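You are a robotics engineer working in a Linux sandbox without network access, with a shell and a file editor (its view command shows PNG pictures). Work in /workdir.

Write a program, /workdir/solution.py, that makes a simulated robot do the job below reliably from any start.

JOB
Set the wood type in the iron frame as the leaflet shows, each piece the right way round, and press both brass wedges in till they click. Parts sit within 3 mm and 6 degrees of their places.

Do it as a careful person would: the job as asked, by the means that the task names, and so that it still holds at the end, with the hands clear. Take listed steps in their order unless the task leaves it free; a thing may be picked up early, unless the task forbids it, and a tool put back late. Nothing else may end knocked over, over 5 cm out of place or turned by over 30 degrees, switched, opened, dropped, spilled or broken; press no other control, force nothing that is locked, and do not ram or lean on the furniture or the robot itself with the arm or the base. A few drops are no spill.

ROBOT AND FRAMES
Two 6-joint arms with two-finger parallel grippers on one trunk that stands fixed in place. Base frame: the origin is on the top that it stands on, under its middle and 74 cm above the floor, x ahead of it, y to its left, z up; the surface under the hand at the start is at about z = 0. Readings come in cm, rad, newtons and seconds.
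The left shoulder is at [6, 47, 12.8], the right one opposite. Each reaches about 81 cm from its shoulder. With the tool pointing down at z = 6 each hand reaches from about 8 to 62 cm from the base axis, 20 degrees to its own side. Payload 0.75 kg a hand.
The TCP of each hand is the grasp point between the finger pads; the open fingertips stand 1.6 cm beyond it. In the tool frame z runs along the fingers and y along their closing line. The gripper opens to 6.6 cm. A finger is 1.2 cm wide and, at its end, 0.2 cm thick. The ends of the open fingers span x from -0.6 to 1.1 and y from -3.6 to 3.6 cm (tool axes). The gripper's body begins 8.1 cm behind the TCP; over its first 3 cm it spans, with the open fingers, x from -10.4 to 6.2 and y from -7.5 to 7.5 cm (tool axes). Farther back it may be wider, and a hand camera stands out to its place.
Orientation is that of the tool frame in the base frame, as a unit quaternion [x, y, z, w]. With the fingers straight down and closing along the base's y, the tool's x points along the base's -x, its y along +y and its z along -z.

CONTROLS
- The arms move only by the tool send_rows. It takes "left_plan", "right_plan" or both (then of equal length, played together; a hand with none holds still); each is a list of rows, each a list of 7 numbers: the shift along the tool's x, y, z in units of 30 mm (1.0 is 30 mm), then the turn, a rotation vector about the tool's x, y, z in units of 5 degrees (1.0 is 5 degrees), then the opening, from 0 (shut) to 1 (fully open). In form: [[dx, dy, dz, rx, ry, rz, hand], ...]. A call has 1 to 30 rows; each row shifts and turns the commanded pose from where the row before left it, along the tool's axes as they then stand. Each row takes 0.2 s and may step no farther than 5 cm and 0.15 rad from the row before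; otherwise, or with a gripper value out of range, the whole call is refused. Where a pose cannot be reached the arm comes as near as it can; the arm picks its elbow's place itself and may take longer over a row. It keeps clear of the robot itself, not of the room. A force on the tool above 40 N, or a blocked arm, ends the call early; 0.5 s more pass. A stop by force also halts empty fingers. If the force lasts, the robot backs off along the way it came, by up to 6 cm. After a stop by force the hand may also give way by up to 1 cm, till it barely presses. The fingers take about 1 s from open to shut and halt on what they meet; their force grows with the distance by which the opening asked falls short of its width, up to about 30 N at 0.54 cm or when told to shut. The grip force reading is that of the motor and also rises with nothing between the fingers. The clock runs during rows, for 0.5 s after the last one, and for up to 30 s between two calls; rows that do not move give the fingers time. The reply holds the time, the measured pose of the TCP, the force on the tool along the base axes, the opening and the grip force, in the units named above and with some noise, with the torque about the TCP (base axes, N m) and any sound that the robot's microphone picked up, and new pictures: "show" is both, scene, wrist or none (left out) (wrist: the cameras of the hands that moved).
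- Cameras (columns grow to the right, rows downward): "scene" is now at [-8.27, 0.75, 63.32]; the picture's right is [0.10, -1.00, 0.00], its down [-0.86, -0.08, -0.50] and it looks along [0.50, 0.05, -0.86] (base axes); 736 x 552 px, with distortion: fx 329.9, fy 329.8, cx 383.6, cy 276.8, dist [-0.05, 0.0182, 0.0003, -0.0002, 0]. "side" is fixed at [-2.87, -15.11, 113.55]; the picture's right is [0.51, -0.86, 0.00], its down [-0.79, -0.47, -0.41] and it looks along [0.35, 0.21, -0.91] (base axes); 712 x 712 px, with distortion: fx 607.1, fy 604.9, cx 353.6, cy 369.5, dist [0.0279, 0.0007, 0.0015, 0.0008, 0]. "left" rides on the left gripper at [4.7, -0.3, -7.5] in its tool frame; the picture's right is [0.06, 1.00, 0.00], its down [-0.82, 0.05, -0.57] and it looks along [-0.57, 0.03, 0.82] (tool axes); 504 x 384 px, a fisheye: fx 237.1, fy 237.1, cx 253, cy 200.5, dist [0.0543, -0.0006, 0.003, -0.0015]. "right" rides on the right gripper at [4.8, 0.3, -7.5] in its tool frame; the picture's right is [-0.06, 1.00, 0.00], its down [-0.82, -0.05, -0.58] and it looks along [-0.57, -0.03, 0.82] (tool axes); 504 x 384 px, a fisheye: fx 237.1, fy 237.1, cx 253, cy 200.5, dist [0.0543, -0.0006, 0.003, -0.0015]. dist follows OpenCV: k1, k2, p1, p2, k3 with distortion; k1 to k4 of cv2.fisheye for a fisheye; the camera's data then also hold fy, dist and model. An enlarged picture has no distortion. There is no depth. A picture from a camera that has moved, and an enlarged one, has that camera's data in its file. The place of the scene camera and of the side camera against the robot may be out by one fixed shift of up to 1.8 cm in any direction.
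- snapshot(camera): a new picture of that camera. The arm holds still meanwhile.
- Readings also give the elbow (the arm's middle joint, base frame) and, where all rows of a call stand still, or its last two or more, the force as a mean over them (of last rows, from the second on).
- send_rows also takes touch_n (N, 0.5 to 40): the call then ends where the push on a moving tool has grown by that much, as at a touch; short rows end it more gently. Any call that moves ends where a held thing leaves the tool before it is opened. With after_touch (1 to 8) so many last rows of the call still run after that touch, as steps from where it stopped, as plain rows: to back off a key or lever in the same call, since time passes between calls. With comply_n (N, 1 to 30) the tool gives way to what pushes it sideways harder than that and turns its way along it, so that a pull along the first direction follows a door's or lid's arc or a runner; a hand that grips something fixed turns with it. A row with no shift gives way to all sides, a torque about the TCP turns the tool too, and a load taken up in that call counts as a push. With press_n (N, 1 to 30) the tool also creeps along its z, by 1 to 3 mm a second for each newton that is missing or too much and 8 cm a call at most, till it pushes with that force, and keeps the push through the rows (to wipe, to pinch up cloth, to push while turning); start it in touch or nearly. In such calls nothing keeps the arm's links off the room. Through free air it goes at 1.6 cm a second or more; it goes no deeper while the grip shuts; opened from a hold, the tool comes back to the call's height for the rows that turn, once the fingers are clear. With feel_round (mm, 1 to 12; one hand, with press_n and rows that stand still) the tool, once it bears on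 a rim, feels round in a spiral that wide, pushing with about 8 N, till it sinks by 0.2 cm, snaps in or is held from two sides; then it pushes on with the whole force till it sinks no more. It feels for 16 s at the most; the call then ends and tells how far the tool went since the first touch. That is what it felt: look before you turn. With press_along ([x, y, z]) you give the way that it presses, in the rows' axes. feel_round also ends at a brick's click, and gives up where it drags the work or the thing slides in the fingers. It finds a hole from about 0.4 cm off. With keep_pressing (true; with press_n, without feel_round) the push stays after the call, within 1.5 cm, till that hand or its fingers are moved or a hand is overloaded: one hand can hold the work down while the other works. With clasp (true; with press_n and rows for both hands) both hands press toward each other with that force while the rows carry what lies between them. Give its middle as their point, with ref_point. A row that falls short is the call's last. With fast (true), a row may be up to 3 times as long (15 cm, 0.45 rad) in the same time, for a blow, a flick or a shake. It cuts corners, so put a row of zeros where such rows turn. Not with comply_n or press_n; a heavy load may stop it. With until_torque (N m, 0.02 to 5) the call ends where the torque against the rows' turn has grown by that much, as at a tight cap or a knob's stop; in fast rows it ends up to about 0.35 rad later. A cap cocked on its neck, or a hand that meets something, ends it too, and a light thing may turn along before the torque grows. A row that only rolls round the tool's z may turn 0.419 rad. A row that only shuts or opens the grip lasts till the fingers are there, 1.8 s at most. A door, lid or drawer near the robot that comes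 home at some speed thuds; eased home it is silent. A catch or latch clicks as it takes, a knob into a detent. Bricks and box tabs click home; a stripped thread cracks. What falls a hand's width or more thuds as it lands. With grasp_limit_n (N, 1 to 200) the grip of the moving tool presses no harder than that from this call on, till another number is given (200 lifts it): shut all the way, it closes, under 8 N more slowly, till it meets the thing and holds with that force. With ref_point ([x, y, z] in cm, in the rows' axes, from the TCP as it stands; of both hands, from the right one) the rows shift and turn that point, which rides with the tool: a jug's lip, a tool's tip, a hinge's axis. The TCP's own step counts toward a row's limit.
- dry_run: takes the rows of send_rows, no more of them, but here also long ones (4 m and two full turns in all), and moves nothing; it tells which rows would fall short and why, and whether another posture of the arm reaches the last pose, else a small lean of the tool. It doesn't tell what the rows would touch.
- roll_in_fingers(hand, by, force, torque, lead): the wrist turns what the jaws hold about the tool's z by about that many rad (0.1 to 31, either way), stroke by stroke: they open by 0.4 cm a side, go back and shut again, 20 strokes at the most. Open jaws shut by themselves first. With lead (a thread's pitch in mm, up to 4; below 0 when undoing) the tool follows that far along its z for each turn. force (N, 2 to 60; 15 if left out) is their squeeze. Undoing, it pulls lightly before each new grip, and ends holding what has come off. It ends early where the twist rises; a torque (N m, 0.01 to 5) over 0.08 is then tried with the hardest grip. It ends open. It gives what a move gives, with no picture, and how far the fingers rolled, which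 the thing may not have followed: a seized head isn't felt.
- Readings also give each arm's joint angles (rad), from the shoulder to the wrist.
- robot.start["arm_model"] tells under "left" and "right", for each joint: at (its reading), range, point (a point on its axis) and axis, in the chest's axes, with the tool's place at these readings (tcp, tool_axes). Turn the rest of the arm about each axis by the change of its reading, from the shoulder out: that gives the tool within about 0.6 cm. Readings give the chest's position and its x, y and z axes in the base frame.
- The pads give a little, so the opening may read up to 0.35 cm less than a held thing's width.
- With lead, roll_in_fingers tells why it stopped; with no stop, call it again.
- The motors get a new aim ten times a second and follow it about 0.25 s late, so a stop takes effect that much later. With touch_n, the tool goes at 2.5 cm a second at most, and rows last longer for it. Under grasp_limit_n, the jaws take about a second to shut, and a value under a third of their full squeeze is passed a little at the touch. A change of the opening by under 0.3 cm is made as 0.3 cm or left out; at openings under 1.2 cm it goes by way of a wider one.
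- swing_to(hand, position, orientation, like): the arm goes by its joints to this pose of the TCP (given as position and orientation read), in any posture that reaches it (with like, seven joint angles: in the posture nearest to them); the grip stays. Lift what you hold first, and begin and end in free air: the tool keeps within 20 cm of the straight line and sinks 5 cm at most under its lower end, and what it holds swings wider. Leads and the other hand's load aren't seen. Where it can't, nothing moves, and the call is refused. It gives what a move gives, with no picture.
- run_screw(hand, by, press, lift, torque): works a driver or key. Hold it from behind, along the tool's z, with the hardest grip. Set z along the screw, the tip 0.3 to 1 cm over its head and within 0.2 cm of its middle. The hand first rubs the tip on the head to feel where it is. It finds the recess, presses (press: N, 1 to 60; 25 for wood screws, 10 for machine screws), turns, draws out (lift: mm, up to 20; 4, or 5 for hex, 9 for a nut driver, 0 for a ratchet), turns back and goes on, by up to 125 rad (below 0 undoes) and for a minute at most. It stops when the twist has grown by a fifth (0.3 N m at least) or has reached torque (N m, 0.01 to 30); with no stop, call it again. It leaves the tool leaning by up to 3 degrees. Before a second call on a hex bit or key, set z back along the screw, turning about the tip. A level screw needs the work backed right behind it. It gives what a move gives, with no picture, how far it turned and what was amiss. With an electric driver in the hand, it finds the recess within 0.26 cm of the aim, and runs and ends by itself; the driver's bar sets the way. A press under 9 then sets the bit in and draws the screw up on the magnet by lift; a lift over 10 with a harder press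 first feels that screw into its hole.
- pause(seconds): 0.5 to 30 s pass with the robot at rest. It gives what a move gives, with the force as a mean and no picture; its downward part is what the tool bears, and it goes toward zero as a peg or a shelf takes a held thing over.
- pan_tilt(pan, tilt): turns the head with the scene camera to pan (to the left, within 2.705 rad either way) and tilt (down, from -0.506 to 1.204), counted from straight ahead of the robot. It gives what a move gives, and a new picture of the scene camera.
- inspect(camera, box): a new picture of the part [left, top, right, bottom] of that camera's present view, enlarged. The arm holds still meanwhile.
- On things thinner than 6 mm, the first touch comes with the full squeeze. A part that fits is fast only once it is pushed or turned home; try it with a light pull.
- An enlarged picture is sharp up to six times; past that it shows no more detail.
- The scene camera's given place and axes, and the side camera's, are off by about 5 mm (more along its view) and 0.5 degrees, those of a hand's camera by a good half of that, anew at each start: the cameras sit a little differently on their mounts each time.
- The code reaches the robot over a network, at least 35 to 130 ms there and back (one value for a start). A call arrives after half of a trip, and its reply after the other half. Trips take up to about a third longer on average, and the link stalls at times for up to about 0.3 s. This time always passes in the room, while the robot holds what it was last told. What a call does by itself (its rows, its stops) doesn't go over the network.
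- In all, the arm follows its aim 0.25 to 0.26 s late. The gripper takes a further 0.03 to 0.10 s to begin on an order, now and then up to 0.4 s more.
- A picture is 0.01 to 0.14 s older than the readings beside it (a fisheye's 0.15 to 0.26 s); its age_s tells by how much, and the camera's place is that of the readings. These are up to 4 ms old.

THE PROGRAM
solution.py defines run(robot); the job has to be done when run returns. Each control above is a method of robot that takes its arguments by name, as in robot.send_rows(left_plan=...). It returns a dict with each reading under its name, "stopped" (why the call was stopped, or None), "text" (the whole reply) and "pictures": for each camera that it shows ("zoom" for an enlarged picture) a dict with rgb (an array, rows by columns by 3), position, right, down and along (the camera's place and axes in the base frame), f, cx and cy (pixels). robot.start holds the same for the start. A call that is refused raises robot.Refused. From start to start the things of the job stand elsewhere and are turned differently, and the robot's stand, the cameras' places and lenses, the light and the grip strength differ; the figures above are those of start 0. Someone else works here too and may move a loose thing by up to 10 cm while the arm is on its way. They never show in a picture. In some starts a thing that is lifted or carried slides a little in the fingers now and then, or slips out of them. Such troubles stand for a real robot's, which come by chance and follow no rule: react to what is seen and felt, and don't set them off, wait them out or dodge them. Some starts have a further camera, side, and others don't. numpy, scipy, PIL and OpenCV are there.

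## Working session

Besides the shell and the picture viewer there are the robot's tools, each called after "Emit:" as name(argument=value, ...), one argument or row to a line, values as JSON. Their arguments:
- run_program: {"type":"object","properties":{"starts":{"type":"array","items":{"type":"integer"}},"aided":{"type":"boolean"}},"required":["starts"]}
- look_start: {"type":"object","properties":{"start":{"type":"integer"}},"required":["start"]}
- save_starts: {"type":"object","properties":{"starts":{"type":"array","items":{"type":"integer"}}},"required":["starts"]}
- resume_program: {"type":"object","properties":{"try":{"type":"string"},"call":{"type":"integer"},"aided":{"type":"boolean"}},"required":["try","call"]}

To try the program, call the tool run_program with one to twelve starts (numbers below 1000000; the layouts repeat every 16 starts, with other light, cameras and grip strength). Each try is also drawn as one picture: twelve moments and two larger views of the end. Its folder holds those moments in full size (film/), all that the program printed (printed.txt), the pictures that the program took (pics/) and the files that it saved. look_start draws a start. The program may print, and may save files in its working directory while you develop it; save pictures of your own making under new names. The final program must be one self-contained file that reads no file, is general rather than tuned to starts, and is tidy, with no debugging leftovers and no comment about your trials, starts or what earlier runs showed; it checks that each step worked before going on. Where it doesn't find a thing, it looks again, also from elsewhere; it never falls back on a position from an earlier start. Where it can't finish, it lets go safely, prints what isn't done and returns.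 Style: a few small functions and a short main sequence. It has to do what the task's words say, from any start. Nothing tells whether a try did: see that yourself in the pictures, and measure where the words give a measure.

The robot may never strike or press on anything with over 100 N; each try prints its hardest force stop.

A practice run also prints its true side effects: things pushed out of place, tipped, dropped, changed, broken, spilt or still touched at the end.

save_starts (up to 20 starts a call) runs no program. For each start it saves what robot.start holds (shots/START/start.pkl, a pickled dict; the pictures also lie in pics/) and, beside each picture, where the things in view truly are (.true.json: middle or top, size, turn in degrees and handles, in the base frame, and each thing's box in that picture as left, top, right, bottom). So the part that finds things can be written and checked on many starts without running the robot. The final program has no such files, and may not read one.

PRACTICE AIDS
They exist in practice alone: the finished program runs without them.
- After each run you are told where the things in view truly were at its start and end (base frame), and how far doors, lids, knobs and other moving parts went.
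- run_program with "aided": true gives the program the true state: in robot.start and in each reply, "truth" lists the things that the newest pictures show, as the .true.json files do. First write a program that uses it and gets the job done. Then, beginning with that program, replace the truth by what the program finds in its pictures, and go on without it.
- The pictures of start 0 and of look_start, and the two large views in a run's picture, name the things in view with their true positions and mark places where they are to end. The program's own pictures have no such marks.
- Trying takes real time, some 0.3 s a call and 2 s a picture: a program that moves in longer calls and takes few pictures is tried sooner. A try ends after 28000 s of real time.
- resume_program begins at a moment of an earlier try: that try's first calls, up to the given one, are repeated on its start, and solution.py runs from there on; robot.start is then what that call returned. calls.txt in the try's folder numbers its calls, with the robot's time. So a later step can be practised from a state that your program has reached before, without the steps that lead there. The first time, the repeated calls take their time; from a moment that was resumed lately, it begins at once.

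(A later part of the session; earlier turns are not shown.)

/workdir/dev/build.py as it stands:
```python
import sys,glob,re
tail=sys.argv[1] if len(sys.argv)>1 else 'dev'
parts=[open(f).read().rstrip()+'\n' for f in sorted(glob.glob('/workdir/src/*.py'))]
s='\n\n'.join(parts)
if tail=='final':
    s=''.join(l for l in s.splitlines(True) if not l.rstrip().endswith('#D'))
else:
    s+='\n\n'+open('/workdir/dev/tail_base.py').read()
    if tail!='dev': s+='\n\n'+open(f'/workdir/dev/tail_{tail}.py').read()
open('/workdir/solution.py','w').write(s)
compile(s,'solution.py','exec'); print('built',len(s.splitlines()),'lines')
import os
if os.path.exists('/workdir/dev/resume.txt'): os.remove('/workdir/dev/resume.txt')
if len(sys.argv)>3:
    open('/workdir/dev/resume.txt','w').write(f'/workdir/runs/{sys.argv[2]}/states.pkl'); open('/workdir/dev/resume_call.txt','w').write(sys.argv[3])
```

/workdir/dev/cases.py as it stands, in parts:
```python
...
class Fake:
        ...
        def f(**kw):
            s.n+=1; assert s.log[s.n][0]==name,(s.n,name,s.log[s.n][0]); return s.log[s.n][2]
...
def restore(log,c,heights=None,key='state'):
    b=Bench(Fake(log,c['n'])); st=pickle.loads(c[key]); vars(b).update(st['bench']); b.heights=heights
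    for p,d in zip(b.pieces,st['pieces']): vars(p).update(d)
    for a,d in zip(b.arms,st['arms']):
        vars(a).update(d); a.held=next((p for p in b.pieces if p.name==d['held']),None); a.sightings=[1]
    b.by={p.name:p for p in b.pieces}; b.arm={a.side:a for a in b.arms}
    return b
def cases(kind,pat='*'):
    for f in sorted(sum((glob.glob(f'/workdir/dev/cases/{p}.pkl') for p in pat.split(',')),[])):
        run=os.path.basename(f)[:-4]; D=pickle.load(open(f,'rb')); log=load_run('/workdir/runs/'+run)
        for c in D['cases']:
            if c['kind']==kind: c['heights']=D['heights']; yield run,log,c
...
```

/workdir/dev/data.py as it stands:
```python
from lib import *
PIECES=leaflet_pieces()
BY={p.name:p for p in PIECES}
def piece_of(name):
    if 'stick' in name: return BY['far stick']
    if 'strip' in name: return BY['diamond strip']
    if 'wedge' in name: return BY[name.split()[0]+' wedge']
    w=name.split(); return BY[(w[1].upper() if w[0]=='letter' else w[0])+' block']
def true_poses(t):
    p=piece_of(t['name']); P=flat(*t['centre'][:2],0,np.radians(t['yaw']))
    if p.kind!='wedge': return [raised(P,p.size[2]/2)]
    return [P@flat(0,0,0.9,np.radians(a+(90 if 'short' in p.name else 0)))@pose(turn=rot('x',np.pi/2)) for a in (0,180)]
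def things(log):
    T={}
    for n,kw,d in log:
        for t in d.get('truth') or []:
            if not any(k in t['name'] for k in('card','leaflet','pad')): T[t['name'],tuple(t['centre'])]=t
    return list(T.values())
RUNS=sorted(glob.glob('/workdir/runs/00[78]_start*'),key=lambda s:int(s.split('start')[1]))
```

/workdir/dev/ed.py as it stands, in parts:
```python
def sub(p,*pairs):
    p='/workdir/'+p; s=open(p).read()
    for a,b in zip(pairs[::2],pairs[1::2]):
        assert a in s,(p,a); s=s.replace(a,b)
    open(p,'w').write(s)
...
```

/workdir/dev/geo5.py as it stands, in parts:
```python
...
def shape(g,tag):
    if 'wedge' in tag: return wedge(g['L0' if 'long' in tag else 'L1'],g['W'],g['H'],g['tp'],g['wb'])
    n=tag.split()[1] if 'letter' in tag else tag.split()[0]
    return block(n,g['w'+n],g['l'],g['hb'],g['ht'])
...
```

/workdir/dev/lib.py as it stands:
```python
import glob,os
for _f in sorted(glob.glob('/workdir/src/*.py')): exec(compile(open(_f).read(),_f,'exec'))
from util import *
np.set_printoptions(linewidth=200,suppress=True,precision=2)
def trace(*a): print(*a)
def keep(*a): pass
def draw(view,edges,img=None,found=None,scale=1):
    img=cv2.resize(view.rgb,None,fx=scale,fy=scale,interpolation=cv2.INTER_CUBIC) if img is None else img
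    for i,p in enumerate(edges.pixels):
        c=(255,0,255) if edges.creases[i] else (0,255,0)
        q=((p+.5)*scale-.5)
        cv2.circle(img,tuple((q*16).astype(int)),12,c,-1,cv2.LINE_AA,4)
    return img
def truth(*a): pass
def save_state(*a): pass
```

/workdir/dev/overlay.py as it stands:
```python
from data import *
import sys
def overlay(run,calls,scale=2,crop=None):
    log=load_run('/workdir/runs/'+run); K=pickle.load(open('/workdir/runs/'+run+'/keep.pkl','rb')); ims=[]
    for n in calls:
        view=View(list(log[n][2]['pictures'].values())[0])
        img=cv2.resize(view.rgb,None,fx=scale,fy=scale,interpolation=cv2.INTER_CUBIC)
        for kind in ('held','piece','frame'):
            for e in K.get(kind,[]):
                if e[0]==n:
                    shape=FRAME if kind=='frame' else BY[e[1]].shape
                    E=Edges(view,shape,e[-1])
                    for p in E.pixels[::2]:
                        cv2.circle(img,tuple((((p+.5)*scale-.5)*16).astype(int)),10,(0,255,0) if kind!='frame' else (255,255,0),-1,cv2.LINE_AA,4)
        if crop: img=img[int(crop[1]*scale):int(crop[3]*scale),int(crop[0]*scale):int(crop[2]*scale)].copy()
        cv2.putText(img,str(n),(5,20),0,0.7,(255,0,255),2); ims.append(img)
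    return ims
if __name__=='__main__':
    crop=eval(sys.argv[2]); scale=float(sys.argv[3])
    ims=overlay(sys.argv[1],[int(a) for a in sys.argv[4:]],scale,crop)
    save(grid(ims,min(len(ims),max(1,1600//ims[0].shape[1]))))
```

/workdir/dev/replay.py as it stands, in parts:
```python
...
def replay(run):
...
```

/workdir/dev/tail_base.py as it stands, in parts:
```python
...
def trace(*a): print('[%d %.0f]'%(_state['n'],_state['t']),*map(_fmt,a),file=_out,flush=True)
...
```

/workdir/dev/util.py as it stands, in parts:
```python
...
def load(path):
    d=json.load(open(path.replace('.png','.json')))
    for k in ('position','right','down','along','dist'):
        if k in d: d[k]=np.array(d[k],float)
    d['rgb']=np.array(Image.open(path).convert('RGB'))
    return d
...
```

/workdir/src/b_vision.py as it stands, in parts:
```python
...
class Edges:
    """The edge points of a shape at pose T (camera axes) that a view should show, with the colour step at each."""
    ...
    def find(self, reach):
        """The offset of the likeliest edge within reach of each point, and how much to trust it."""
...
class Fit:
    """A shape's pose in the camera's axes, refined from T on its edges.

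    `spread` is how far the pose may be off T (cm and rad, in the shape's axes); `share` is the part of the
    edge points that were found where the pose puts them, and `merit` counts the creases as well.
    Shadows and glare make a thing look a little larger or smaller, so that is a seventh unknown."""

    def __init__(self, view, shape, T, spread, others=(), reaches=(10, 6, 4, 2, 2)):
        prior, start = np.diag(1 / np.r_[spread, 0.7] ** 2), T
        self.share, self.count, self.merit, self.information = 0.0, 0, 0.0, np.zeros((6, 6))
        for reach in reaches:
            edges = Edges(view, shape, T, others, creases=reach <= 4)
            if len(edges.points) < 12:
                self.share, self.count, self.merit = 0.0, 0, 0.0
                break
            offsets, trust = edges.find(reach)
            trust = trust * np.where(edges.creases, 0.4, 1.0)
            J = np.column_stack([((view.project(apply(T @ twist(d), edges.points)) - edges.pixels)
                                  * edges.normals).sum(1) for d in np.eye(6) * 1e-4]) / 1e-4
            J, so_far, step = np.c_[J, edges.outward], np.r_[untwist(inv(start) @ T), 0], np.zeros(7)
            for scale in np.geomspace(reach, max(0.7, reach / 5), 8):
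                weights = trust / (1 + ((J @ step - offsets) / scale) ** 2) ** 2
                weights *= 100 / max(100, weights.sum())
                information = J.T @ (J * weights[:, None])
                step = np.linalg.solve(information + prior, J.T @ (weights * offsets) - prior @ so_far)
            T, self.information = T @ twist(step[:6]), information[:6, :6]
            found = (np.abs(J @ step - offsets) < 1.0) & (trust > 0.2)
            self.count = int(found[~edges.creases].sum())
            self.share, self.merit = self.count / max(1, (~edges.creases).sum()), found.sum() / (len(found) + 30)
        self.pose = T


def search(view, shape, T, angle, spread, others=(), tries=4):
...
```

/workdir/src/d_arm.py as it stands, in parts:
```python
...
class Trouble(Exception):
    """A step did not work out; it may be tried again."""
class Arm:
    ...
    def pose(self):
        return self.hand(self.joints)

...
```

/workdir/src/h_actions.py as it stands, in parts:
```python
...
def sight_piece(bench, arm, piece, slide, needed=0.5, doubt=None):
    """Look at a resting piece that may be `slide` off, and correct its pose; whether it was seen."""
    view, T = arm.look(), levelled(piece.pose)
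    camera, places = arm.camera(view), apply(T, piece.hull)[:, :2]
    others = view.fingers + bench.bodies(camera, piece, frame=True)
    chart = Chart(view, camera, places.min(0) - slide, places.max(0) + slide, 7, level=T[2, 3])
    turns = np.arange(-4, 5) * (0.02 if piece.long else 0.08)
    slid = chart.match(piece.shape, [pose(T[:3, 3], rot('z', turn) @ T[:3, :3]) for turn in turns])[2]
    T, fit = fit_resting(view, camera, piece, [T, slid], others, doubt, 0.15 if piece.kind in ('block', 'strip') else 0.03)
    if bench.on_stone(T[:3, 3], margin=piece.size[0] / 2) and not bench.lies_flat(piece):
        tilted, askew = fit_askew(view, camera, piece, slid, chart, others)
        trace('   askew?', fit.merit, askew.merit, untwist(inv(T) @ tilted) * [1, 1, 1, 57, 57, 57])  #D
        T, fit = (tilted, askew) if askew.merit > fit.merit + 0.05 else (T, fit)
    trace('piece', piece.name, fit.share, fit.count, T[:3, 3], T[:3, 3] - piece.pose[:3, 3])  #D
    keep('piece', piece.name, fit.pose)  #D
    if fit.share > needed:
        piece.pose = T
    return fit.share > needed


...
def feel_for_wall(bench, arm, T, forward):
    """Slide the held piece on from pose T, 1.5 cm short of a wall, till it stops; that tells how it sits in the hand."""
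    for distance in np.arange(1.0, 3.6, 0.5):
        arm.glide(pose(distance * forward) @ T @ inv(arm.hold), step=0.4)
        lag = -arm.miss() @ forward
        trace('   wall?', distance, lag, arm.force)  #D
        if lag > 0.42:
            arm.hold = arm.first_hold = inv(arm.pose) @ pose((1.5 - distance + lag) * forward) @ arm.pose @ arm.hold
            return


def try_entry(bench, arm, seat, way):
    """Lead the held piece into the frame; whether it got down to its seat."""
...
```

View /workdir/pics/a.png

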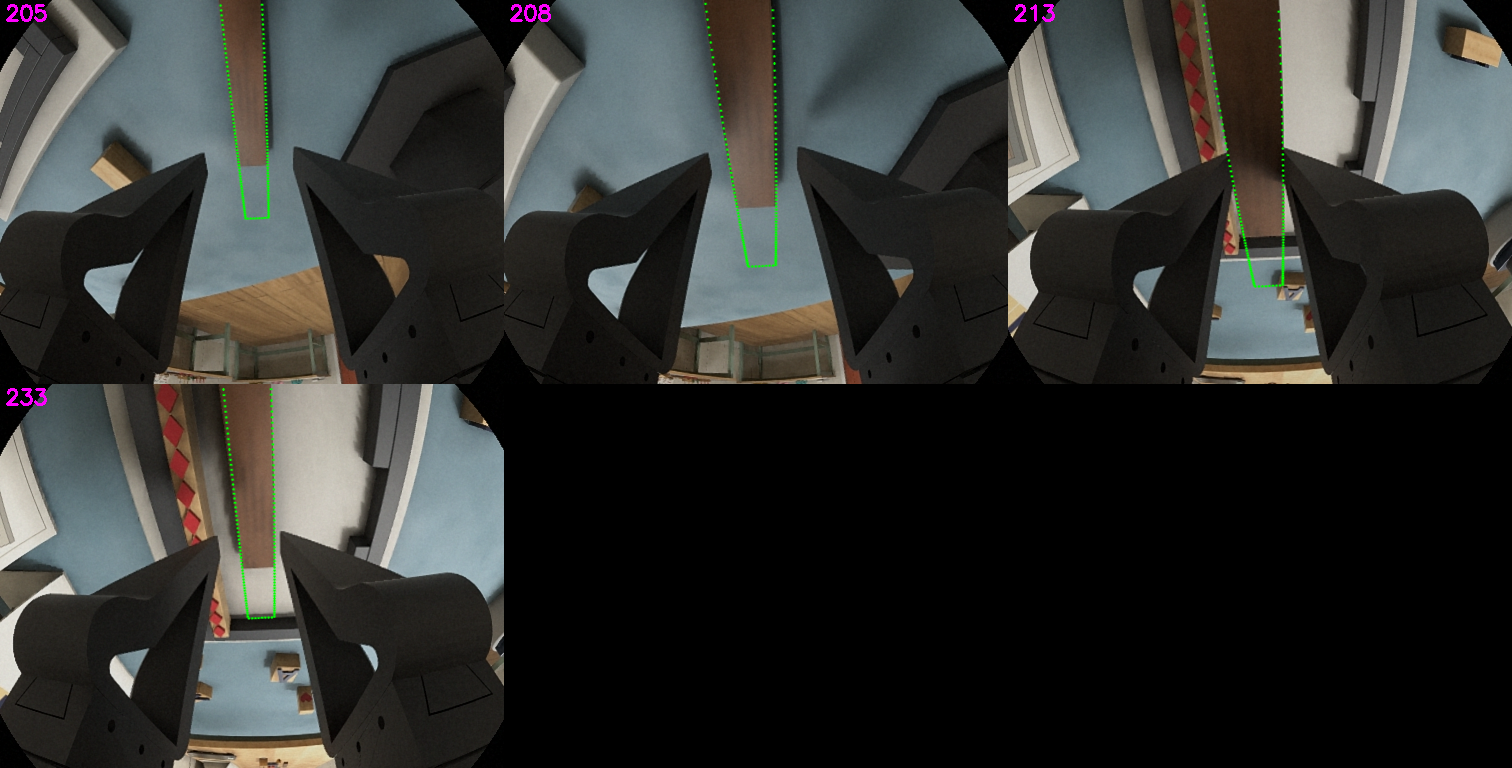

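```bash
cd /workdir && grep -h "wall? 3.50" runs/01[5-8]_*/trace.txt | wc -l; grep -h "wall? 1.00" runs/01[5-8]_*/trace.txt | wc -l; grep "wall? 3" runs/01[5-8]_*/trace.txt | cut -c1-100; cat dev/cases.py dev/t_sight.py dev/ev_sight.py; cat dev/replay.py; ls dev/cases
```

```text
1
43
runs/018_start9/trace.txt:[225 511]    wall? 3.00 0.05 [-6.4 -7.2  0. ]
runs/018_start9/trace.txt:[226 512]    wall? 3.50 -0.02 [-5.2 -7.5  0. ]
from lib import *
import lib,sys
class Fake:
    class Refused(Exception): pass
    def __init__(s,log,n): s.log=log; s.n=n-1; s.start=log[0][2]
    def __getattr__(s,name):
        def f(**kw):
            s.n+=1; assert s.log[s.n][0]==name,(s.n,name,s.log[s.n][0]); return s.log[s.n][2]
        return f
_pieces=leaflet_pieces(); 
import copy
lib.leaflet_pieces=lambda:[copy.copy(p) for p in _pieces]
def restore(log,c,heights=None,key='state'):
    b=Bench(Fake(log,c['n'])); st=pickle.loads(c[key]); vars(b).update(st['bench']); b.heights=heights
    for p,d in zip(b.pieces,st['pieces']): vars(p).update(d)
    for a,d in zip(b.arms,st['arms']):
        vars(a).update(d); a.held=next((p for p in b.pieces if p.name==d['held']),None); a.sightings=[1]
    b.by={p.name:p for p in b.pieces}; b.arm={a.side:a for a in b.arms}
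    return b
def cases(kind,pat='*'):
    for f in sorted(sum((glob.glob(f'/workdir/dev/cases/{p}.pkl') for p in pat.split(',')),[])):
        run=os.path.basename(f)[:-4]; D=pickle.load(open(f,'rb')); log=load_run('/workdir/runs/'+run)
        for c in D['cases']:
            if c['kind']==kind: c['heights']=D['heights']; yield run,log,c
def quiet(): lib.trace=lambda *a:None
def true_at(log,n,piece,near):
    while not log[n][2].get('truth'): n-=1
    key=piece.name.replace(' block',' type').replace('far ','').replace('near ','').replace('diamond ','').replace(' wedge',' brass').lower()
    ts=sorted((t for t in log[n][2]['truth'] if (' '+key) in ' '+t['name']),key=lambda t:np.linalg.norm(t['centre']-near))
    return ts[0] if ts else None
from cases import *
import time
out=[]; last={}
def tr(*a):
    if a[0]=='piece': last['share']=a[2]; last['T']=a[4]
lib.trace=tr
for run,log,c in cases('sight_piece',sys.argv[2] if len(sys.argv)>2 else '*'):
    b=restore(log,c); p=b.by[c['piece']]; t0=time.time()
    r=sight_piece(b,b.arm[c['arm']],p,c['slide'],**c['kw'])
    t=true_at(log,c['n'],p,p.pose[:3,3])
    out.append(dict(run=run,n=c['n'],piece=p.name,caller=c['caller'],slide=c['slide'],ok=r,share=last['share'],pose=p.pose,true=t,frame=b.frame,time=time.time()-t0))
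pickle.dump(out,open(f'/tmp/sight_{sys.argv[1]}.pkl','wb'))
import pickle,sys,numpy as np
np.set_printoptions(precision=2,suppress=True,linewidth=200)
from scipy.optimize import least_squares
def errs(o):
    for run in {x['run'] for x in o}:
        xs=[x for x in o if x['run']==run and x['true']]
        A=np.array([x['pose'][:2,3] for x in xs]); B=np.array([x['true']['centre'][:2] for x in xs])
        w=np.array([x['caller']=='insert' or x['slide']<1 for x in xs])
        def f(v): 
            c,s=np.cos(v[2]),np.sin(v[2]); return (A-(33,0))@np.array([[c,s],[-s,c]])*(1+v[3])+(33,0)+v[:2]-B
        v=least_squares(lambda v:f(v)[w].ravel(),[0,0,0,0],loss='cauchy',f_scale=0.1).x
        for x,e in zip(xs,f(v)):
            T=x['pose']; x['e']=np.r_[e,T[2,3]-x['true']['centre'][2]]
            x['ey']=(np.degrees(np.arctan2(T[1,0],T[0,0])+v[2])-x['true']['yaw']+45)%90-45
    return o
R={k:errs(pickle.load(open(f'/tmp/sight_{k}.pkl','rb'))) for k in sys.argv[1:]}
for k,o in R.items():
    for c,sl in (('pick',2.5),('pick',0.8),('insert',1.2)):
        for kind in ('block','stick','strip','wedge'):
            xs=[x for x in o if x['caller']==c and x['slide']==sl and kind in x['piece'] and 'e' in x]
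            sh=np.array([x['share'] for x in xs]); e=np.array([np.linalg.norm(x['e'][:2]) for x in xs if x['ok']])
            print(k,c,sl,kind,len(xs),'fail',sum(not x['ok'] for x in xs),'share',np.percentile(sh,[0,5,50]),'err',np.percentile(e,[50,95,100]),'z',np.percentile([abs(x['e'][2]) for x in xs if x['ok']],[50,100]),'yaw',np.percentile([abs(x['ey']) for x in xs if x['ok']],[50,100]))
    print('time',np.mean([x['time'] for x in o]))
a,b=list(R.values())[0],list(R.values())[-1]
for x,y in zip(a,b):
    if 'e' in y and (not y['ok'] or not x['ok'] or np.abs(x['pose']-y['pose']).max()>0.15): print(x['run'],x['n'],x['piece'],x['caller'],x['slide'],'%.2f %.2f'%(x['share'],y['share']),x['e'],y['e'],'%.1f %.1f'%(x['ey'],y['ey']),'flip' if (x['pose'][:3,:3]*y['pose'][:3,:3]).sum()<2.5 else '')
"""Replay logged runs through their own solution.py and record the state before each look."""
import sys,os,glob,pickle,numpy as np
sys.path.insert(0,'/workdir/dev')
from util import load_run
class Done(BaseException): pass
class Fake:
    class Refused(Exception): pass
    def __init__(s,log): s.log=log; s.n=0; s.start=log[0][2]
    def __getattr__(s,name):
        def f(**kw):
            s.n+=1
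            if s.n>=len(s.log): raise Done()
            assert s.log[s.n][0]==name,(s.n,name,s.log[s.n][0])
            return s.log[s.n][2]
        return f
def state(bench):
    return pickle.dumps(dict(bench={k:v for k,v in vars(bench).items() if k not in('robot','pieces','arms','heights')},
        pieces=[{k:v for k,v in vars(p).items() if k in('pose','moves')} for p in bench.pieces],
        arms=[{k:(v.name if k=='held' and v else v) for k,v in vars(a).items() if k not in('robot','sightings')} for a in bench.arms]))
def replay(run):
    log=load_run(run); robot=Fake(log); G={'__name__':'sol'}; os.chdir('/tmp/rp'); cases=[]
    src=open(run+'/solution.py').read(); src=src[:src.index('import pickle, traceback')]
    G.update(trace=lambda *a:None,keep=lambda *a:None,truth=lambda *a:None,save_state=lambda *a:None)
    exec(src,G); B={}
    def wrap(name):
        f=G[name]
        def g(bench,arm,*a,**k):
            c=dict(kind=name,n=robot.n+(name=='sight_piece'),state=state(bench),arm=arm.side,caller=sys._getframe(1).f_code.co_name,kw=k)
            if name=='sight_piece': c.update(piece=a[0].name,slide=a[1])
            r=f(bench,arm,*a,**k); c.update(result=r,after=state(bench)); cases.append(c); return r
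        G[name]=g
    wrap('sight_piece'); wrap('sight_held')
    def wrapm(name):
        f=getattr(G['Bench'],name)
        def g(bench,*a,**k):
            B['b']=bench; c=dict(kind=name,n=robot.n+1,state=state(bench)); cases.append(c); r=f(bench,*a,**k); c.update(after=state(bench)); return r
        setattr(G['Bench'],name,g)
    wrapm('check_frame'); wrapm('survey')
    m=G['next_move']
    def nm(bench,piece):
        cases.append(dict(kind='next_move',n=robot.n,state=state(bench),piece=piece.name)); return m(bench,piece)
    G['next_move']=nm
    try: G['run'](robot)
    except (Done,Exception) as e: print('ended',type(e).__name__,str(e)[:60])
    print(run,robot.n,len(log),len(cases))
    pickle.dump(dict(cases=cases,heights=B['b'].heights),open('/workdir/dev/cases/'+os.path.basename(run)+'.pkl','wb'))
if __name__=='__main__':
    for run in sorted(sum((glob.glob('/workdir/runs/'+a+'*') for a in sys.argv[1:]),[])): replay(run)
016_start5.pkl
016_start6.pkl
016_start7.pkl
016_start8.pkl
017_start10.pkl
017_start11.pkl
017_start12.pkl
017_start13.pkl
017_start14.pkl
017_start15.pkl
017_start17.pkl
017_start9.pkl
```

```bash
cd /workdir && grep -v -e match -e route -e settle runs/018_start10/trace.txt | cut -c1-200 | grep -B12 -A1 "TROUBLE the star"; grep -v -e match -e route -e settle runs/018_start14/trace.txt | cut -c1-200 | grep -B4 -A1 "TROUBLE the far"; grep -v -e match -e route -e settle runs/018_start9/trace.txt | cut -c1-200 | grep -A8 "ROLL T block" | head -30
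```

```text
[268 643] touch [-0.36  0.01  0.43] [0.02 0.78 0.12] aim [0.  1.  0.2] [ -6.7 -11.2   0. ] 1.03
[268 643]    TRUE spacing stick [38.9, -21.7, 0.7] 171.00 tilt 0 true-believed [25.05  6.18 -2.12]
[269 644] touch [-0.24 -0.29 -0.63] [ 0.05 -0.05  0.25] aim [ 0.   -0.2   0.15] [ 8.4 17.4 -1.8] 1.07
[269 644]    TRUE spacing stick [38.9, -21.7, 0.7] 171.00 tilt 0 true-believed [25.02  7.01 -2.25]
[270 645] touch [-0.09  0.03 -0.53] [ 0.03 -0.05  0.11] aim [ 0.   -0.1  -0.05] [ -6.4 -12.8   2.6] 1.06
[270 645]    TRUE spacing stick [38.9, -21.7, 0.7] 171.00 tilt 0 true-believed [25.04  7.01 -2.11]
[273 650] piece near stick 0.91 284 [32.14  3.49  2.7 ] [0.13 0.11 0.  ]
[273 650] in frame near stick [ -0.08  -0.76   0.     0.    -0.   178.92]
[273 650]    TRUE spacing stick [38.9, -21.7, 0.7] 171.00 tilt 0 true-believed [25.16  6.88 -2.  ]
[273 650] MOVE star block left final 0.12 5.80 0.00 0.00
[279 677]       merits star block 0.36 0.37
[279 677] piece star block 0.40 88 [33.98 43.79  1.23] [0.34 0.02 0.09]
[279 677] TROUBLE the star block is not where it was
[282 689] scene 0 0.85
[176 434]    TRUE diamond border strip [34.7, -10.0, 3.2] -89.00 tilt 0 true-believed [ 0.99 -1.65  0.03]
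[176 434] MOVE far stick right final 0.07 3.70 0.00 0.00
[179 447] piece far stick 0.89 254 [ 40.71 -54.06   0.7 ] [ 0.25 -0.22  0.  ]
[184 454] piece far stick 0.36 89 [ 39.86 -54.87   0.7 ] [-0.85 -0.81  0.  ]
[184 454] TROUBLE the far stick is not where it was
[189 472] scene 0 0.85
[116 318] ROLL T block [39.  32.   1.2] [-1.  0.  0.]
[120 336]       merits T block 0.86 0.66
[120 336] piece T block 0.97 234 [20.75 21.2   1.16] [0.21 0.26 0.01]
[126 369] scene 0 0.92
[127 369] check 0.83 566
[128 370] scene 0.00 0.91
[129 370]       merits long wedge 0.68 0.33
[130 370]       merits short wedge 0.55 0.42
[134 370]       merits T block 0.72 0.54
```

```bash
cd /workdir && grep -v -e match -e route -e settle runs/018_start10/trace.txt | cut -c1-170 | grep -A48 "MOVE far stick" | head -60; tail -30 runs/018_start10/printed.txt | cut -c1-200 | tail -22; ls runs/018_start10
```

```text
[193 479] MOVE far stick right final 1.17 3.70 22.00 22.00
[196 492] piece far stick 0.93 324 [ 26.59 -31.99   0.69] [-0.38  0.01  0.  ]
[199 497] piece far stick 0.91 271 [ 26.56 -31.96   0.7 ] [-0.03  0.03  0.  ]
[202 501] gripped far stick 1.97 2.10 [ 0.07  0.03 -0.08 -0.19  0.33  0.4 ]
[206 517] held far stick 0.98 240 [ 0.01 -0.    0.08  0.01  0.05 -0.51]
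[212 524] held far stick 0.86 210 [ 0.01  0.01  0.14  0.01  0.25 -0.5 ]
[212 524] frame right 0.77 178 [-0.02 -0.05 -0.05  0.39  0.12  0.04]
[214 527] touch [ 0.4  -0.08  0.1 ] [-1.4  -0.01  1.23] aim [-1.43  0.    1.15] [1.1 1.1 4.3] 1.16
[214 527]    TRUE spacing stick [38.9, -21.7, 0.7] 171.00 tilt 0 true-believed [26.48  1.52 -3.23]
[215 529]    wall? 1.00 0.09 [ 8.6 13.  -2.5]
[216 530]    wall? 1.50 0.41 [11.2 16.4 -2.9]
[217 531]    wall? 2.00 0.83 [ 9.8 17.9 -2.7]
[218 536] touch [0.27 0.1  1.18] [-0.   -0.83  0.39] aim [ 0.45 -0.    0.4 ] [-6.  -8.7 -0.9] 1.13
[218 536]    TRUE spacing stick [38.9, -21.7, 0.7] 171.00 tilt 0 true-believed [25.07  2.34 -2.39]
[219 537] touch [-0.02  0.01  0.18] [-0.03 -0.41  0.32] aim [ 0.  -0.   0.2] [ -8.2 -10.    1.8] 1.12
[219 537]    TRUE spacing stick [38.9, -21.7, 0.7] 171.00 tilt 0 true-believed [25.1   1.93 -2.32]
[220 538] touch [-0.02  0.01  0.19] [-0.07 -0.33  0.32] aim [ 0.   -0.    0.15] [ -7.7 -10.3   2.3] 1.11
[220 538]    TRUE spacing stick [38.9, -21.7, 0.7] 171.00 tilt 0 true-believed [25.14  1.85 -2.32]
[221 539] touch [0.06 0.09 0.17] [-0.13 -0.28  0.32] aim [ 0.   -0.   -0.05] [ -9.7 -13.4   4.2] 1.11
[221 539]    TRUE spacing stick [38.9, -21.7, 0.7] 171.00 tilt 0 true-believed [25.2   1.79 -2.32]
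[224 543] piece far stick 0.94 309 [37.33  3.51  2.7 ] [ 0.11 -0.01  0.  ]
[224 543] in frame far stick [-0.13 -1.87  0.   -0.    0.    1.17]
[224 543]    TRUE spacing stick [38.9, -21.7, 0.7] 171.00 tilt 0 true-believed [25.2   1.68 -2.  ]
[230 569] frame left 0.84 154 [ 0.02 -0.08 -0.05  0.4   0.   -0.04]
[237 581] pushed [0.13 1.69 0.87] [0.  1.9 0.7] [-7.5 10.4  0.8] 0.21
[239 584]    TRUE spacing stick [38.9, -21.7, 0.7] 171.00 tilt 0 true-believed [25.07 -0.19 -2.  ]
[239 584]    TRUE diamond border strip [27.5, -13.1, 1.2] -6.00 tilt 0 true-believed [ 16.52 -13.3   -1.95]
[239 584] MOVE near stick right final 0.78 3.70 11.00 11.00
[243 599] piece near stick 0.96 298 [ 39.21 -23.28   0.7 ] [-0.38  0.09  0.  ]
[246 604] piece near stick 0.78 221 [ 39.14 -23.21   0.7 ] [-0.07  0.07  0.  ]
[248 608] gripped near stick 1.97 2.10 [-0.03  0.02  0.04  0.05 -0.07  0.13]
[252 621] held near stick 0.81 193 [-0.01  0.01  0.1  -0.01  0.43 -0.14]
[258 628] held near stick 0.78 188 [ 0.01  0.1  -0.1  -0.06  0.72 -0.55]
[258 628] frame right 0.93 138 [ 0.02 -0.03  0.    0.36  0.08  0.03]
[264 635] touch [-0.16  0.58  0.04] [-1.26  0.94  0.97] aim [-1.43  1.    1.15] [0.9 2.  4.4] 1.09
[264 635]    TRUE spacing stick [38.9, -21.7, 0.7] 171.00 tilt 0 true-believed [26.33  6.02 -2.97]
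[265 637]    wall? 1.00 0.06 [ 8.1 16.5 -2.3]
[266 638]    wall? 1.50 0.53 [ 8.9 19.3 -0.9]
[267 642] touch [-0.31 -0.73  0.58] [0.03 0.5  0.43] aim [0.45 1.   0.4 ] [-6.  -7.6 -1.9] 1.05
[267 642]    TRUE spacing stick [38.9, -21.7, 0.7] 171.00 tilt 0 true-believed [25.04  6.46 -2.43]
[268 643] touch [-0.36  0.01  0.43] [0.02 0.78 0.12] aim [0.  1.  0.2] [ -6.7 -11.2   0. ] 1.03
[268 643]    TRUE spacing stick [38.9, -21.7, 0.7] 171.00 tilt 0 true-believed [25.05  6.18 -2.12]
[269 644] touch [-0.24 -0.29 -0.63] [ 0.05 -0.05  0.25] aim [ 0.   -0.2   0.15] [ 8.4 17.4 -1.8] 1.07
[269 644]    TRUE spacing stick [38.9, -21.7, 0.7] 171.00 tilt 0 true-believed [25.02  7.01 -2.25]
[270 645] touch [-0.09  0.03 -0.53] [ 0.03 -0.05  0.11] aim [ 0.   -0.1  -0.05] [ -6.4 -12.8   2.6] 1.06
[270 645]    TRUE spacing stick [38.9, -21.7, 0.7] 171.00 tilt 0 true-believed [25.04  7.01 -2.11]
[273 650] piece near stick 0.91 284 [32.14  3.49  2.7 ] [0.13 0.11 0.  ]
[273 650] in frame near stick [ -0.08  -0.76   0.     0.    -0.   178.92]
[273 650]    TRUE spacing stick [38.9, -21.7, 0.7] 171.00 tilt 0 true-believed [25.16  6.88 -2.  ]
    set_type(bench)
    ~~~~~~~~^^^^^^^
  File "solution.py", line 1700, in set_type
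    set_piece(bench, strip)
    ~~~~~~~~~^^^^^^^^^^^^^^
  File "solution.py", line 1650, in set_piece
    save_state(bench)  #D
    ~~~~~~~~~~^^^^^^^
  File "solution.py", line 1783, in save_state
    _saved[_state['n']+_offset]=pickle.dumps({k:v for k,v in st.items() if k!='start'}); _saved['start']=st['start']
                                ~~~~~~~~~~~~^^^^^^^^^^^^^^^^^^^^^^^^^^^^^^^^^^^^^^^^^^^
_pickle.PicklingError: Can't pickle <class '<run_path>.Move'>: import of module '<run_path>' failed
Not done: the star block is not in its place.
Not done: the S block is not in its place.
Not done: the K block is not in its place.
Not done: the N block is not in its place.
Not done: the A block is not in its place.
Not done: the H block is not in its place.
Not done: the T block is not in its place.
Not done: the heart block is not in its place.
Not done: the long wedge is not in its place.
Not done: the short wedge is not in its place.
calls.txt
film
film.png
keep.pkl
log.pkl
pics
printed.txt
solution.py
states.pkl
trace.txt
```

```bash
cd /workdir/dev && python - <<'E'
from util import *
import pickle
log=pickle.load(open('/workdir/runs/018_start10/log.pkl','rb'))
last=None
for n,(name,kw,r) in enumerate(log[:300]):
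    t=r.get('truth')
    s=None if t is None else [(x['centre']) for x in t if 'stick' in x['name'] or 'strip' in x['name']]
    if str(s)!=last: print(n,name,s); last=str(s)
E
```

```text
0 start [[27.5, -13.1, 1.2], [38.9, -21.7, 0.7], [26.3, -30.3, 0.7]]
136 send_rows []
```

```bash
cd /workdir/dev && export OMP_NUM_THREADS=1 && cat lib.py ed.py && python - <<'E'
from ed import *
sub('b_vision.py','''    edge points that were found where the pose puts them, and `merit` counts the creases as well.
''','''    edge points that were found where the pose puts them, `ends` the same for the shape's two ends along x,
    and `merit` counts the creases as well.
''','''        self.share, self.count, self.merit, self.information = 0.0, 0, 0.0, np.zeros((6, 6))
''','''        self.share, self.count, self.ends, self.merit, self.information = 0.0, 0, 0.0, 0.0, np.zeros((6, 6))
''','''found.sum() / (len(found) + 30)
''','''found.sum() / (len(found) + 30)
            at_ends = (np.abs(edges.points[:, 0]) > shape.corners[:, 0].max() - 0.01) & ~edges.creases
            self.ends, self.n_ends = found[at_ends].mean() if at_ends.sum() > 4 else 1.0, at_ends.sum()
''')
E
mkdir -p /tmp/rp; python replay.py 018 2>&1 | tail -4
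cat > t_ends.py <<'E'
from cases import *
last={}
F=lib.Fit
def tr(*a): pass
lib.trace=tr
fr=lib.fit_resting
def g(*a,**k):
    T,fit=fr(*a,**k); last['fit']=fit; return T,fit
lib.fit_resting=g
for run,log,c in cases('sight_piece',sys.argv[1]):
    if 'st' not in c['piece'] or 'star' in c['piece']: continue
    b=restore(log,c); p=b.by[c['piece']]
    r=sight_piece(b,b.arm[c['arm']],p,c['slide'],**c['kw']); f=last['fit']
    print(run,c['n'],p.name,c['caller'],c['slide'],r,'%.2f'%f.share,'ends %.2f'%f.ends,f.n_ends,flush=True)
E
cd /workdir && python dev/build.py && cd dev && nproc && (python t_ends.py '016*' > /tmp/e1 & python t_ends.py '017*' > /tmp/e2 & python t_ends.py '018*' > /tmp/e3; wait; cat /tmp/e[123] | sort -k9 -n | awk '{print}' | grep pick | head -24; echo;  cat /tmp/e[123] | sort -k9 -n | grep insert | head -12)
```

```text
import glob,os
for _f in sorted(glob.glob('/workdir/src/*.py')): exec(compile(open(_f).read(),_f,'exec'))
from util import *
np.set_printoptions(linewidth=200,suppress=True,precision=2)
def trace(*a): print(*a)
def keep(*a): pass
def draw(view,edges,img=None,found=None,scale=1):
    img=cv2.resize(view.rgb,None,fx=scale,fy=scale,interpolation=cv2.INTER_CUBIC) if img is None else img
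    for i,p in enumerate(edges.pixels):
        c=(255,0,255) if edges.creases[i] else (0,255,0)
        q=((p+.5)*scale-.5)
        cv2.circle(img,tuple((q*16).astype(int)),12,c,-1,cv2.LINE_AA,4)
    return img
def truth(*a): pass
def save_state(*a): pass
def sub(p,*pairs):
    p='/workdir/'+p; s=open(p).read()
    for a,b in zip(pairs[::2],pairs[1::2]):
        assert a in s,(p,a); s=s.replace(a,b)
    open(p,'w').write(s)
def between(p,a,b,new):
    p='/workdir/'+p; s=open(p).read(); i=s.index(a); j=s.index(b,i) if b else len(s)
    open(p,'w').write(s[:i]+new+s[j:])
Not done: the heart block is not in its place.
Not done: the long wedge is not in its place.
Not done: the short wedge is not in its place.
/workdir/runs/018_start9 101 328 61
built 1806 lines
1
Traceback (most recent call last):
  File "<stdin>", line 2, in <module>
  File "/workdir/dev/ed.py", line 2, in sub
    p='/workdir/'+p; s=open(p).read()
                       ~~~~^^^
FileNotFoundError: [Errno 2] No such file or directory: '/workdir/b_vision.py'
Traceback (most recent call last):
  File "/workdir/dev/t_ends.py", line 14, in <module>
    print(run,c['n'],p.name,c['caller'],c['slide'],r,'%.2f'%f.share,'ends %.2f'%f.ends,f.n_ends,flush=True)
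                                                                                ^^^^^^
AttributeError: 'Fit' object has no attribute 'ends'
Traceback (most recent call last):
  File "/workdir/dev/t_ends.py", line 14, in <module>
    print(run,c['n'],p.name,c['caller'],c['slide'],r,'%.2f'%f.share,'ends %.2f'%f.ends,f.n_ends,flush=True)
                                                                                ^^^^^^
AttributeError: 'Fit' object has no attribute 'ends'
```

```bash
cd /workdir/dev && export OMP_NUM_THREADS=1 && python - <<'E'
from ed import *
sub('src/b_vision.py','''    edge points that were found where the pose puts them, and `merit` counts the creases as well.
''','''    edge points that were found where the pose puts them, `ends` the same for the shape's two ends along x,
    and `merit` counts the creases as well.
''','''        self.share, self.count, self.merit, self.information = 0.0, 0, 0.0, np.zeros((6, 6))
''','''        self.share, self.count, self.ends, self.merit, self.information = 0.0, 0, 0.0, 0.0, np.zeros((6, 6))
''','''found.sum() / (len(found) + 30)
''','''found.sum() / (len(found) + 30)
            at_ends = (np.abs(edges.points[:, 0]) > shape.corners[:, 0].max() - 0.01) & ~edges.creases
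            self.ends = found[at_ends].mean() if at_ends.sum() > 4 else 1.0
            self.n_ends = at_ends.sum()  #D
''')
sub('dev/replay.py',"src=src[:src.index('import pickle, traceback')]","tail=src[src.index('# topple some'):] if '# topple some' in src else ''; src=src[:src.index('import pickle, traceback')]",
"    try: G['run'](robot)","    G['_main']=G['run']; exec(tail,G)\n    try: G['_main'](robot)")
E
python replay.py 018 2>&1 | grep -e runs/ -e ended
(python t_ends.py '016*,017*,018*' > /tmp/e1; cat /tmp/e1 | sort -k9 -n | grep pick | head -24; echo;  cat /tmp/e1 | sort -k9 -n | grep insert | head -12)
```

```text
/workdir/runs/018_start10 331 361 36
/workdir/runs/018_start14 240 277 22
/workdir/runs/018_start9 288 328 28
016_start5 100 far stick pick 0.8 True 0.71 ends 1.00 16
016_start5 127 far stick pick 2.5 True 0.76 ends 0.94 16
016_start5 129 far stick pick 0.8 True 0.71 ends 1.00 16
016_start5 166 near stick pick 2.5 True 0.89 ends 1.00 16
016_start5 170 near stick pick 0.8 True 0.78 ends 1.00 16
016_start5 72 diamond strip pick 2.5 True 0.73 ends 1.00 10
016_start5 74 diamond strip pick 0.8 True 0.75 ends 1.00 10
016_start5 97 far stick pick 2.5 True 0.74 ends 0.94 16
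016_start6 104 far stick pick 0.8 True 0.81 ends 1.00 16
016_start6 159 near stick pick 2.5 True 0.93 ends 0.94 16
016_start6 165 near stick pick 0.8 True 0.79 ends 1.00 16
016_start6 73 diamond strip pick 2.5 True 0.81 ends 0.80 10
016_start6 75 diamond strip pick 0.8 True 0.85 ends 1.00 8
016_start6 99 far stick pick 2.5 True 0.97 ends 0.94 16
016_start7 107 far stick pick 2.5 True 0.98 ends 0.81 32
016_start7 113 far stick pick 0.8 True 0.97 ends 1.00 16
016_start7 158 near stick pick 2.5 True 0.96 ends 1.00 16
016_start7 161 near stick pick 0.8 True 0.92 ends 1.00 16
016_start7 73 diamond strip pick 2.5 True 0.80 ends 0.00 10
016_start7 80 diamond strip pick 0.8 False 0.66 ends 0.00 5
016_start8 147 near stick pick 2.5 True 0.94 ends 1.00 16
016_start8 150 near stick pick 0.8 True 0.88 ends 1.00 16
016_start8 65 diamond strip pick 2.5 True 0.88 ends 0.90 10
016_start8 69 diamond strip pick 0.8 True 0.85 ends 1.00 9

016_start5 155 far stick insert 1.2 True 0.68 ends 0.88 16
016_start5 195 near stick insert 1.2 True 0.41 ends 0.81 16
016_start5 94 diamond strip insert 1.2 True 0.74 ends 0.50 10
016_start6 143 far stick insert 1.2 True 0.84 ends 0.88 16
016_start6 189 near stick insert 1.2 True 0.68 ends 1.00 16
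016_start6 96 diamond strip insert 1.2 True 0.62 ends 0.96 25
016_start7 104 diamond strip insert 1.2 True 0.58 ends 0.88 8
016_start7 139 far stick insert 1.2 True 0.83 ends 0.64 25
016_start7 184 near stick insert 1.2 True 0.56 ends 1.00 16
016_start8 118 far stick insert 1.2 True 0.54 ends 0.94 16
016_start8 171 near stick insert 1.2 True 0.39 ends 0.81 16
016_start8 89 diamond strip insert 1.2 True 0.62 ends 1.00 25
```

```bash
cd /workdir/dev && export OMP_NUM_THREADS=1 && awk '{print $(NF-1), $0}' /tmp/e1 | sort -n | grep pick | head -20; echo; awk '{print $(NF-1), $0}' /tmp/e1 | sort -n | grep insert | head -10; grep -c . /tmp/e1; python overlay.py 016_start7 "(100,0,400,330)" 1.5 73 80
```

```text
0.00 016_start7 73 diamond strip pick 2.5 True 0.80 ends 0.00 10
0.00 016_start7 80 diamond strip pick 0.8 False 0.66 ends 0.00 5
0.00 017_start11 223 near stick pick 0.8 False 0.03 ends 0.00 16
0.00 018_start14 184 far stick pick 0.8 False 0.36 ends 0.00 16
0.00 018_start9 205 far stick pick 2.5 True 0.57 ends 0.00 16
0.00 018_start9 208 far stick pick 0.8 True 0.51 ends 0.00 16
0.20 017_start14 69 diamond strip pick 2.5 True 0.63 ends 0.20 10
0.38 017_start14 72 diamond strip pick 0.8 True 0.75 ends 0.38 8
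0.50 017_start12 71 diamond strip pick 2.5 True 0.83 ends 0.50 10
0.50 018_start14 150 diamond strip pick 2.5 True 0.69 ends 0.50 52
0.67 018_start10 196 far stick pick 2.5 True 0.93 ends 0.67 24
0.80 016_start6 73 diamond strip pick 2.5 True 0.81 ends 0.80 10
0.80 017_start11 70 diamond strip pick 2.5 True 0.83 ends 0.80 10
0.80 017_start13 70 diamond strip pick 2.5 True 0.75 ends 0.80 10
0.81 016_start7 107 far stick pick 2.5 True 0.98 ends 0.81 32
0.88 017_start11 72 diamond strip pick 0.8 True 0.82 ends 0.88 8
0.88 017_start12 75 diamond strip pick 0.8 True 0.85 ends 0.88 8
0.89 018_start14 153 diamond strip pick 0.8 True 0.73 ends 0.89 9
0.90 016_start8 65 diamond strip pick 2.5 True 0.88 ends 0.90 10
0.90 017_start15 72 diamond strip pick 2.5 True 0.87 ends 0.90 10

0.50 016_start5 94 diamond strip insert 1.2 True 0.74 ends 0.50 10
0.50 018_start14 176 diamond strip insert 1.2 True 0.64 ends 0.50 20
0.53 017_start14 95 diamond strip insert 1.2 True 0.71 ends 0.53 15
0.64 016_start7 139 far stick insert 1.2 True 0.83 ends 0.64 25
0.80 017_start13 93 diamond strip insert 1.2 True 0.57 ends 0.80 10
0.81 016_start5 195 near stick insert 1.2 True 0.41 ends 0.81 16
0.81 016_start8 171 near stick insert 1.2 True 0.39 ends 0.81 16
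0.88 016_start5 155 far stick insert 1.2 True 0.68 ends 0.88 16
0.88 016_start6 143 far stick insert 1.2 True 0.84 ends 0.88 16
0.88 016_start7 104 diamond strip insert 1.2 True 0.58 ends 0.88 8
127
```

View /workdir/pics/a.png

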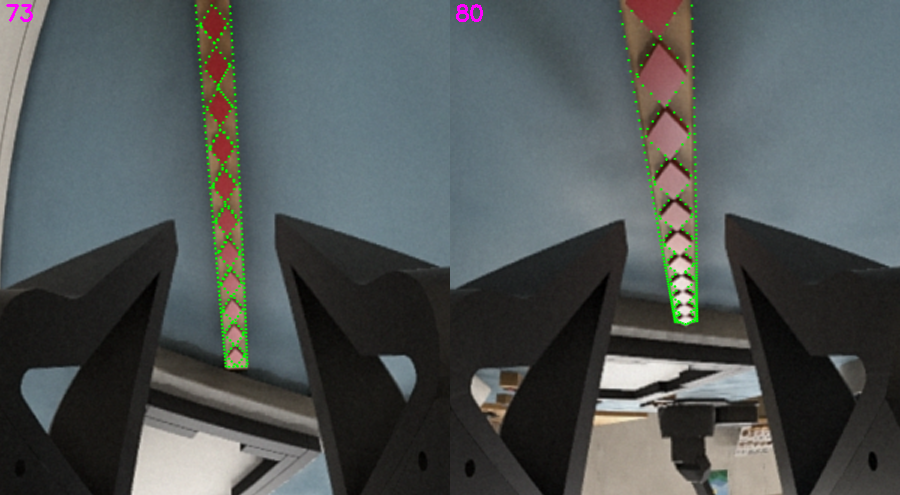

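```bash
cd /workdir/dev && export OMP_NUM_THREADS=1 && cat > t_ends.py <<'E'
from cases import *
last={}
def tr(*a): pass
lib.trace=tr
fr=lib.fit_resting
def g(view,camera,piece,poses,others=(),*a,**k):
    T,fit=fr(view,camera,piece,poses,others,*a,**k); last.update(fit=fit,view=view,others=others); return T,fit
lib.fit_resting=g
def score(p,P):
    e=Edges(last['view'],p.shape,P,last['others']); 
    if not len(e.points): return 0,0
    o,t=e.find(2); f=(np.abs(o)<1.2)&(t>0.2); return f.sum(),len(f)
out=[]
for run,log,c in cases('sight_piece',sys.argv[1]):
    if 'st' not in c['piece'] or 'star' in c['piece']: continue
    b=restore(log,c); p=b.by[c['piece']]
    r=sight_piece(b,b.arm[c['arm']],p,c['slide'],**c['kw']); f=last['fit']
    S=np.array([score(p,f.pose@pose((k*1.605,0,0))) for k in range(-4,5)])
    out.append((run,c['n'],p.name,c['caller'],c['slide'],r,f.share,f.ends,S))
pickle.dump(out,open('/tmp/ends.pkl','wb'))
E
python t_ends.py '016*,017*,018*'; cat > /tmp/ev.py <<'E'
import pickle,numpy as np
np.set_printoptions(linewidth=200,suppress=True,precision=0)
out=pickle.load(open('/tmp/ends.pkl','rb'))
for lam in (0.4,):
  rows=[]
  for run,n,name,caller,slide,r,share,ends,S in out:
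    s=S[:,0]-lam*S[:,1]
    if caller=='pick': rows.append((max(s[3],s[5])-s[4],run,n,name,slide,r,round(share,2),round(ends,2),s-s[4]))
  rows.sort(key=lambda r:-r[0])
  for r in rows[:16]: print(*r)
  print('worst detection', sorted([round(min(max(r[-1][k-1],r[-1][k+1])-r[-1][k] for k in (1,2,3,5,6,7))) for r in rows if 'strip' in r[3]]))
  print('worst detection', sorted([round(min(max(r[-1][k-1],r[-1][k+1])-r[-1][k] for k in (1,2,3,5,6,7))) for r in rows if 'stick' in r[3]]))
E
python /tmp/ev.py
```

```text
11.599999999999994 017_start14 145 near stick 0.8 True 0.68 1.0 [ 24.  15.  19.  12.   0.  -5. -14. -26. -24.]
10.0 017_start11 223 near stick 0.8 False 0.03 0.0 [ 38.  28.  19.  10.   0. -11. -21. -30. -39.]
10.0 018_start9 208 far stick 0.8 True 0.51 0.0 [ 38.  31.  24.  10.   0. -11. -17. -27. -55.]
9.600000000000009 018_start9 205 far stick 2.5 True 0.57 0.0 [ 30.  29.  18.  10.   0.  -8. -20. -34. -57.]
6.400000000000006 016_start7 80 diamond strip 0.8 False 0.66 0.0 [-17.  -1.  12.   6.   0.  -0. -14. -14. -42.]
3.0 018_start14 184 far stick 0.8 False 0.36 0.0 [-10.  -7.  -4.  -2.   0.   3.   5.  12.   7.]
-3.0 017_start17 133 near stick 0.8 True 0.72 1.0 [-37. -32. -22. -22.   0.  -3. -30. -50. -60.]
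-4.0 018_start14 179 far stick 2.5 True 0.89 1.0 [ 20.   9.  -0.  -4.   0.  -4. -15. -27. -28.]
-4.599999999999966 017_start14 69 diamond strip 2.5 True 0.63 0.2 [-63. -40. -30. -17.   0.  -5.  -5. -25. -56.]
-6.6000000000000085 017_start14 100 far stick 2.5 True 0.92 1.0 [  7.   7.  -4. -12.   0.  -7. -14. -32. -35.]
-7.600000000000023 016_start7 73 diamond strip 2.5 True 0.8 0.0 [ -86.  -58.  -37.  -21.    0.   -8.  -19.  -66. -102.]
-8.400000000000034 017_start14 72 diamond strip 0.8 True 0.75 0.38 [-72. -46. -27. -14.   0.  -8. -11. -42. -63.]
-15.399999999999991 017_start15 106 far stick 0.8 True 0.85 1.0 [-61. -42. -33. -23.   0. -15. -22. -37. -42.]
-15.400000000000006 017_start11 247 near stick 0.8 True 0.72 1.0 [-20. -25. -27. -15.   0. -19. -29. -43. -46.]
-15.999999999999986 016_start7 161 near stick 0.8 True 0.92 1.0 [-80. -56. -34. -25.   0. -16. -30. -43. -58.]
-16.0 016_start5 97 far stick 2.5 True 0.74 0.94 [-60. -41. -28. -21.   0. -16. -20. -26. -26.]
worst detection [-6, 0, 2, 8, 14, 16, 16, 16, 17, 17, 19, 19, 20, 20, 20, 20, 21, 21, 21, 22, 23, 23, 24, 25, 26, 28, 28, 29]
worst detection [-13, -5, -5, -3, -3, -3, -3, -1, 0, 0, 0, 0, 1, 1, 1, 1, 2, 2, 3, 3, 4, 4, 4, 4, 4, 4, 5, 5, 6, 6, 6, 6, 6, 6, 7, 7, 7, 7, 7, 8, 8, 8, 8, 8, 9, 9, 9, 9, 9, 9, 9, 9, 9, 10, 10, 10, 11, 12, 13, 14]
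```

```bash
cd /workdir/dev && python - <<'E'
from ed import *
sub('src/b_vision.py','''            self.n_ends = at_ends.sum()  #D
''','')
sub('src/h_actions.py','''    """Look at a resting piece that may be `slide` off, and correct its pose; whether it was seen."""
''','''    """Look at a resting piece that may be `slide` off, and correct its pose; whether it was seen.

    Only its ends tell whether a long piece was moved along itself; where they don't show, the head is asked twice."""
''','''    trace('piece', piece.name, fit.share, fit.count, T[:3, 3]''','''    trace('piece', piece.name, fit.share, fit.count, fit.ends, T[:3, 3]''',
'''    if fit.share > needed:
        piece.pose = T
    return fit.share > needed
''','''    seen = fit.share > needed and not (piece.long and fit.ends < 0.15 and len(piece.failed) < 2)
    if seen:
        piece.pose = T
    return seen
''','''@ arm.pose @ arm.hold
            return

''','''@ arm.pose @ arm.hold
            return
    raise Trouble(f'the {arm.held.name} did not meet the wall of the frame')

''')
sub('dev/t_sight.py',"last['T']=a[4]","last['T']=a[5]")
E
cd /workdir && python dev/build.py p3
```

```text
built 1840 lines
```

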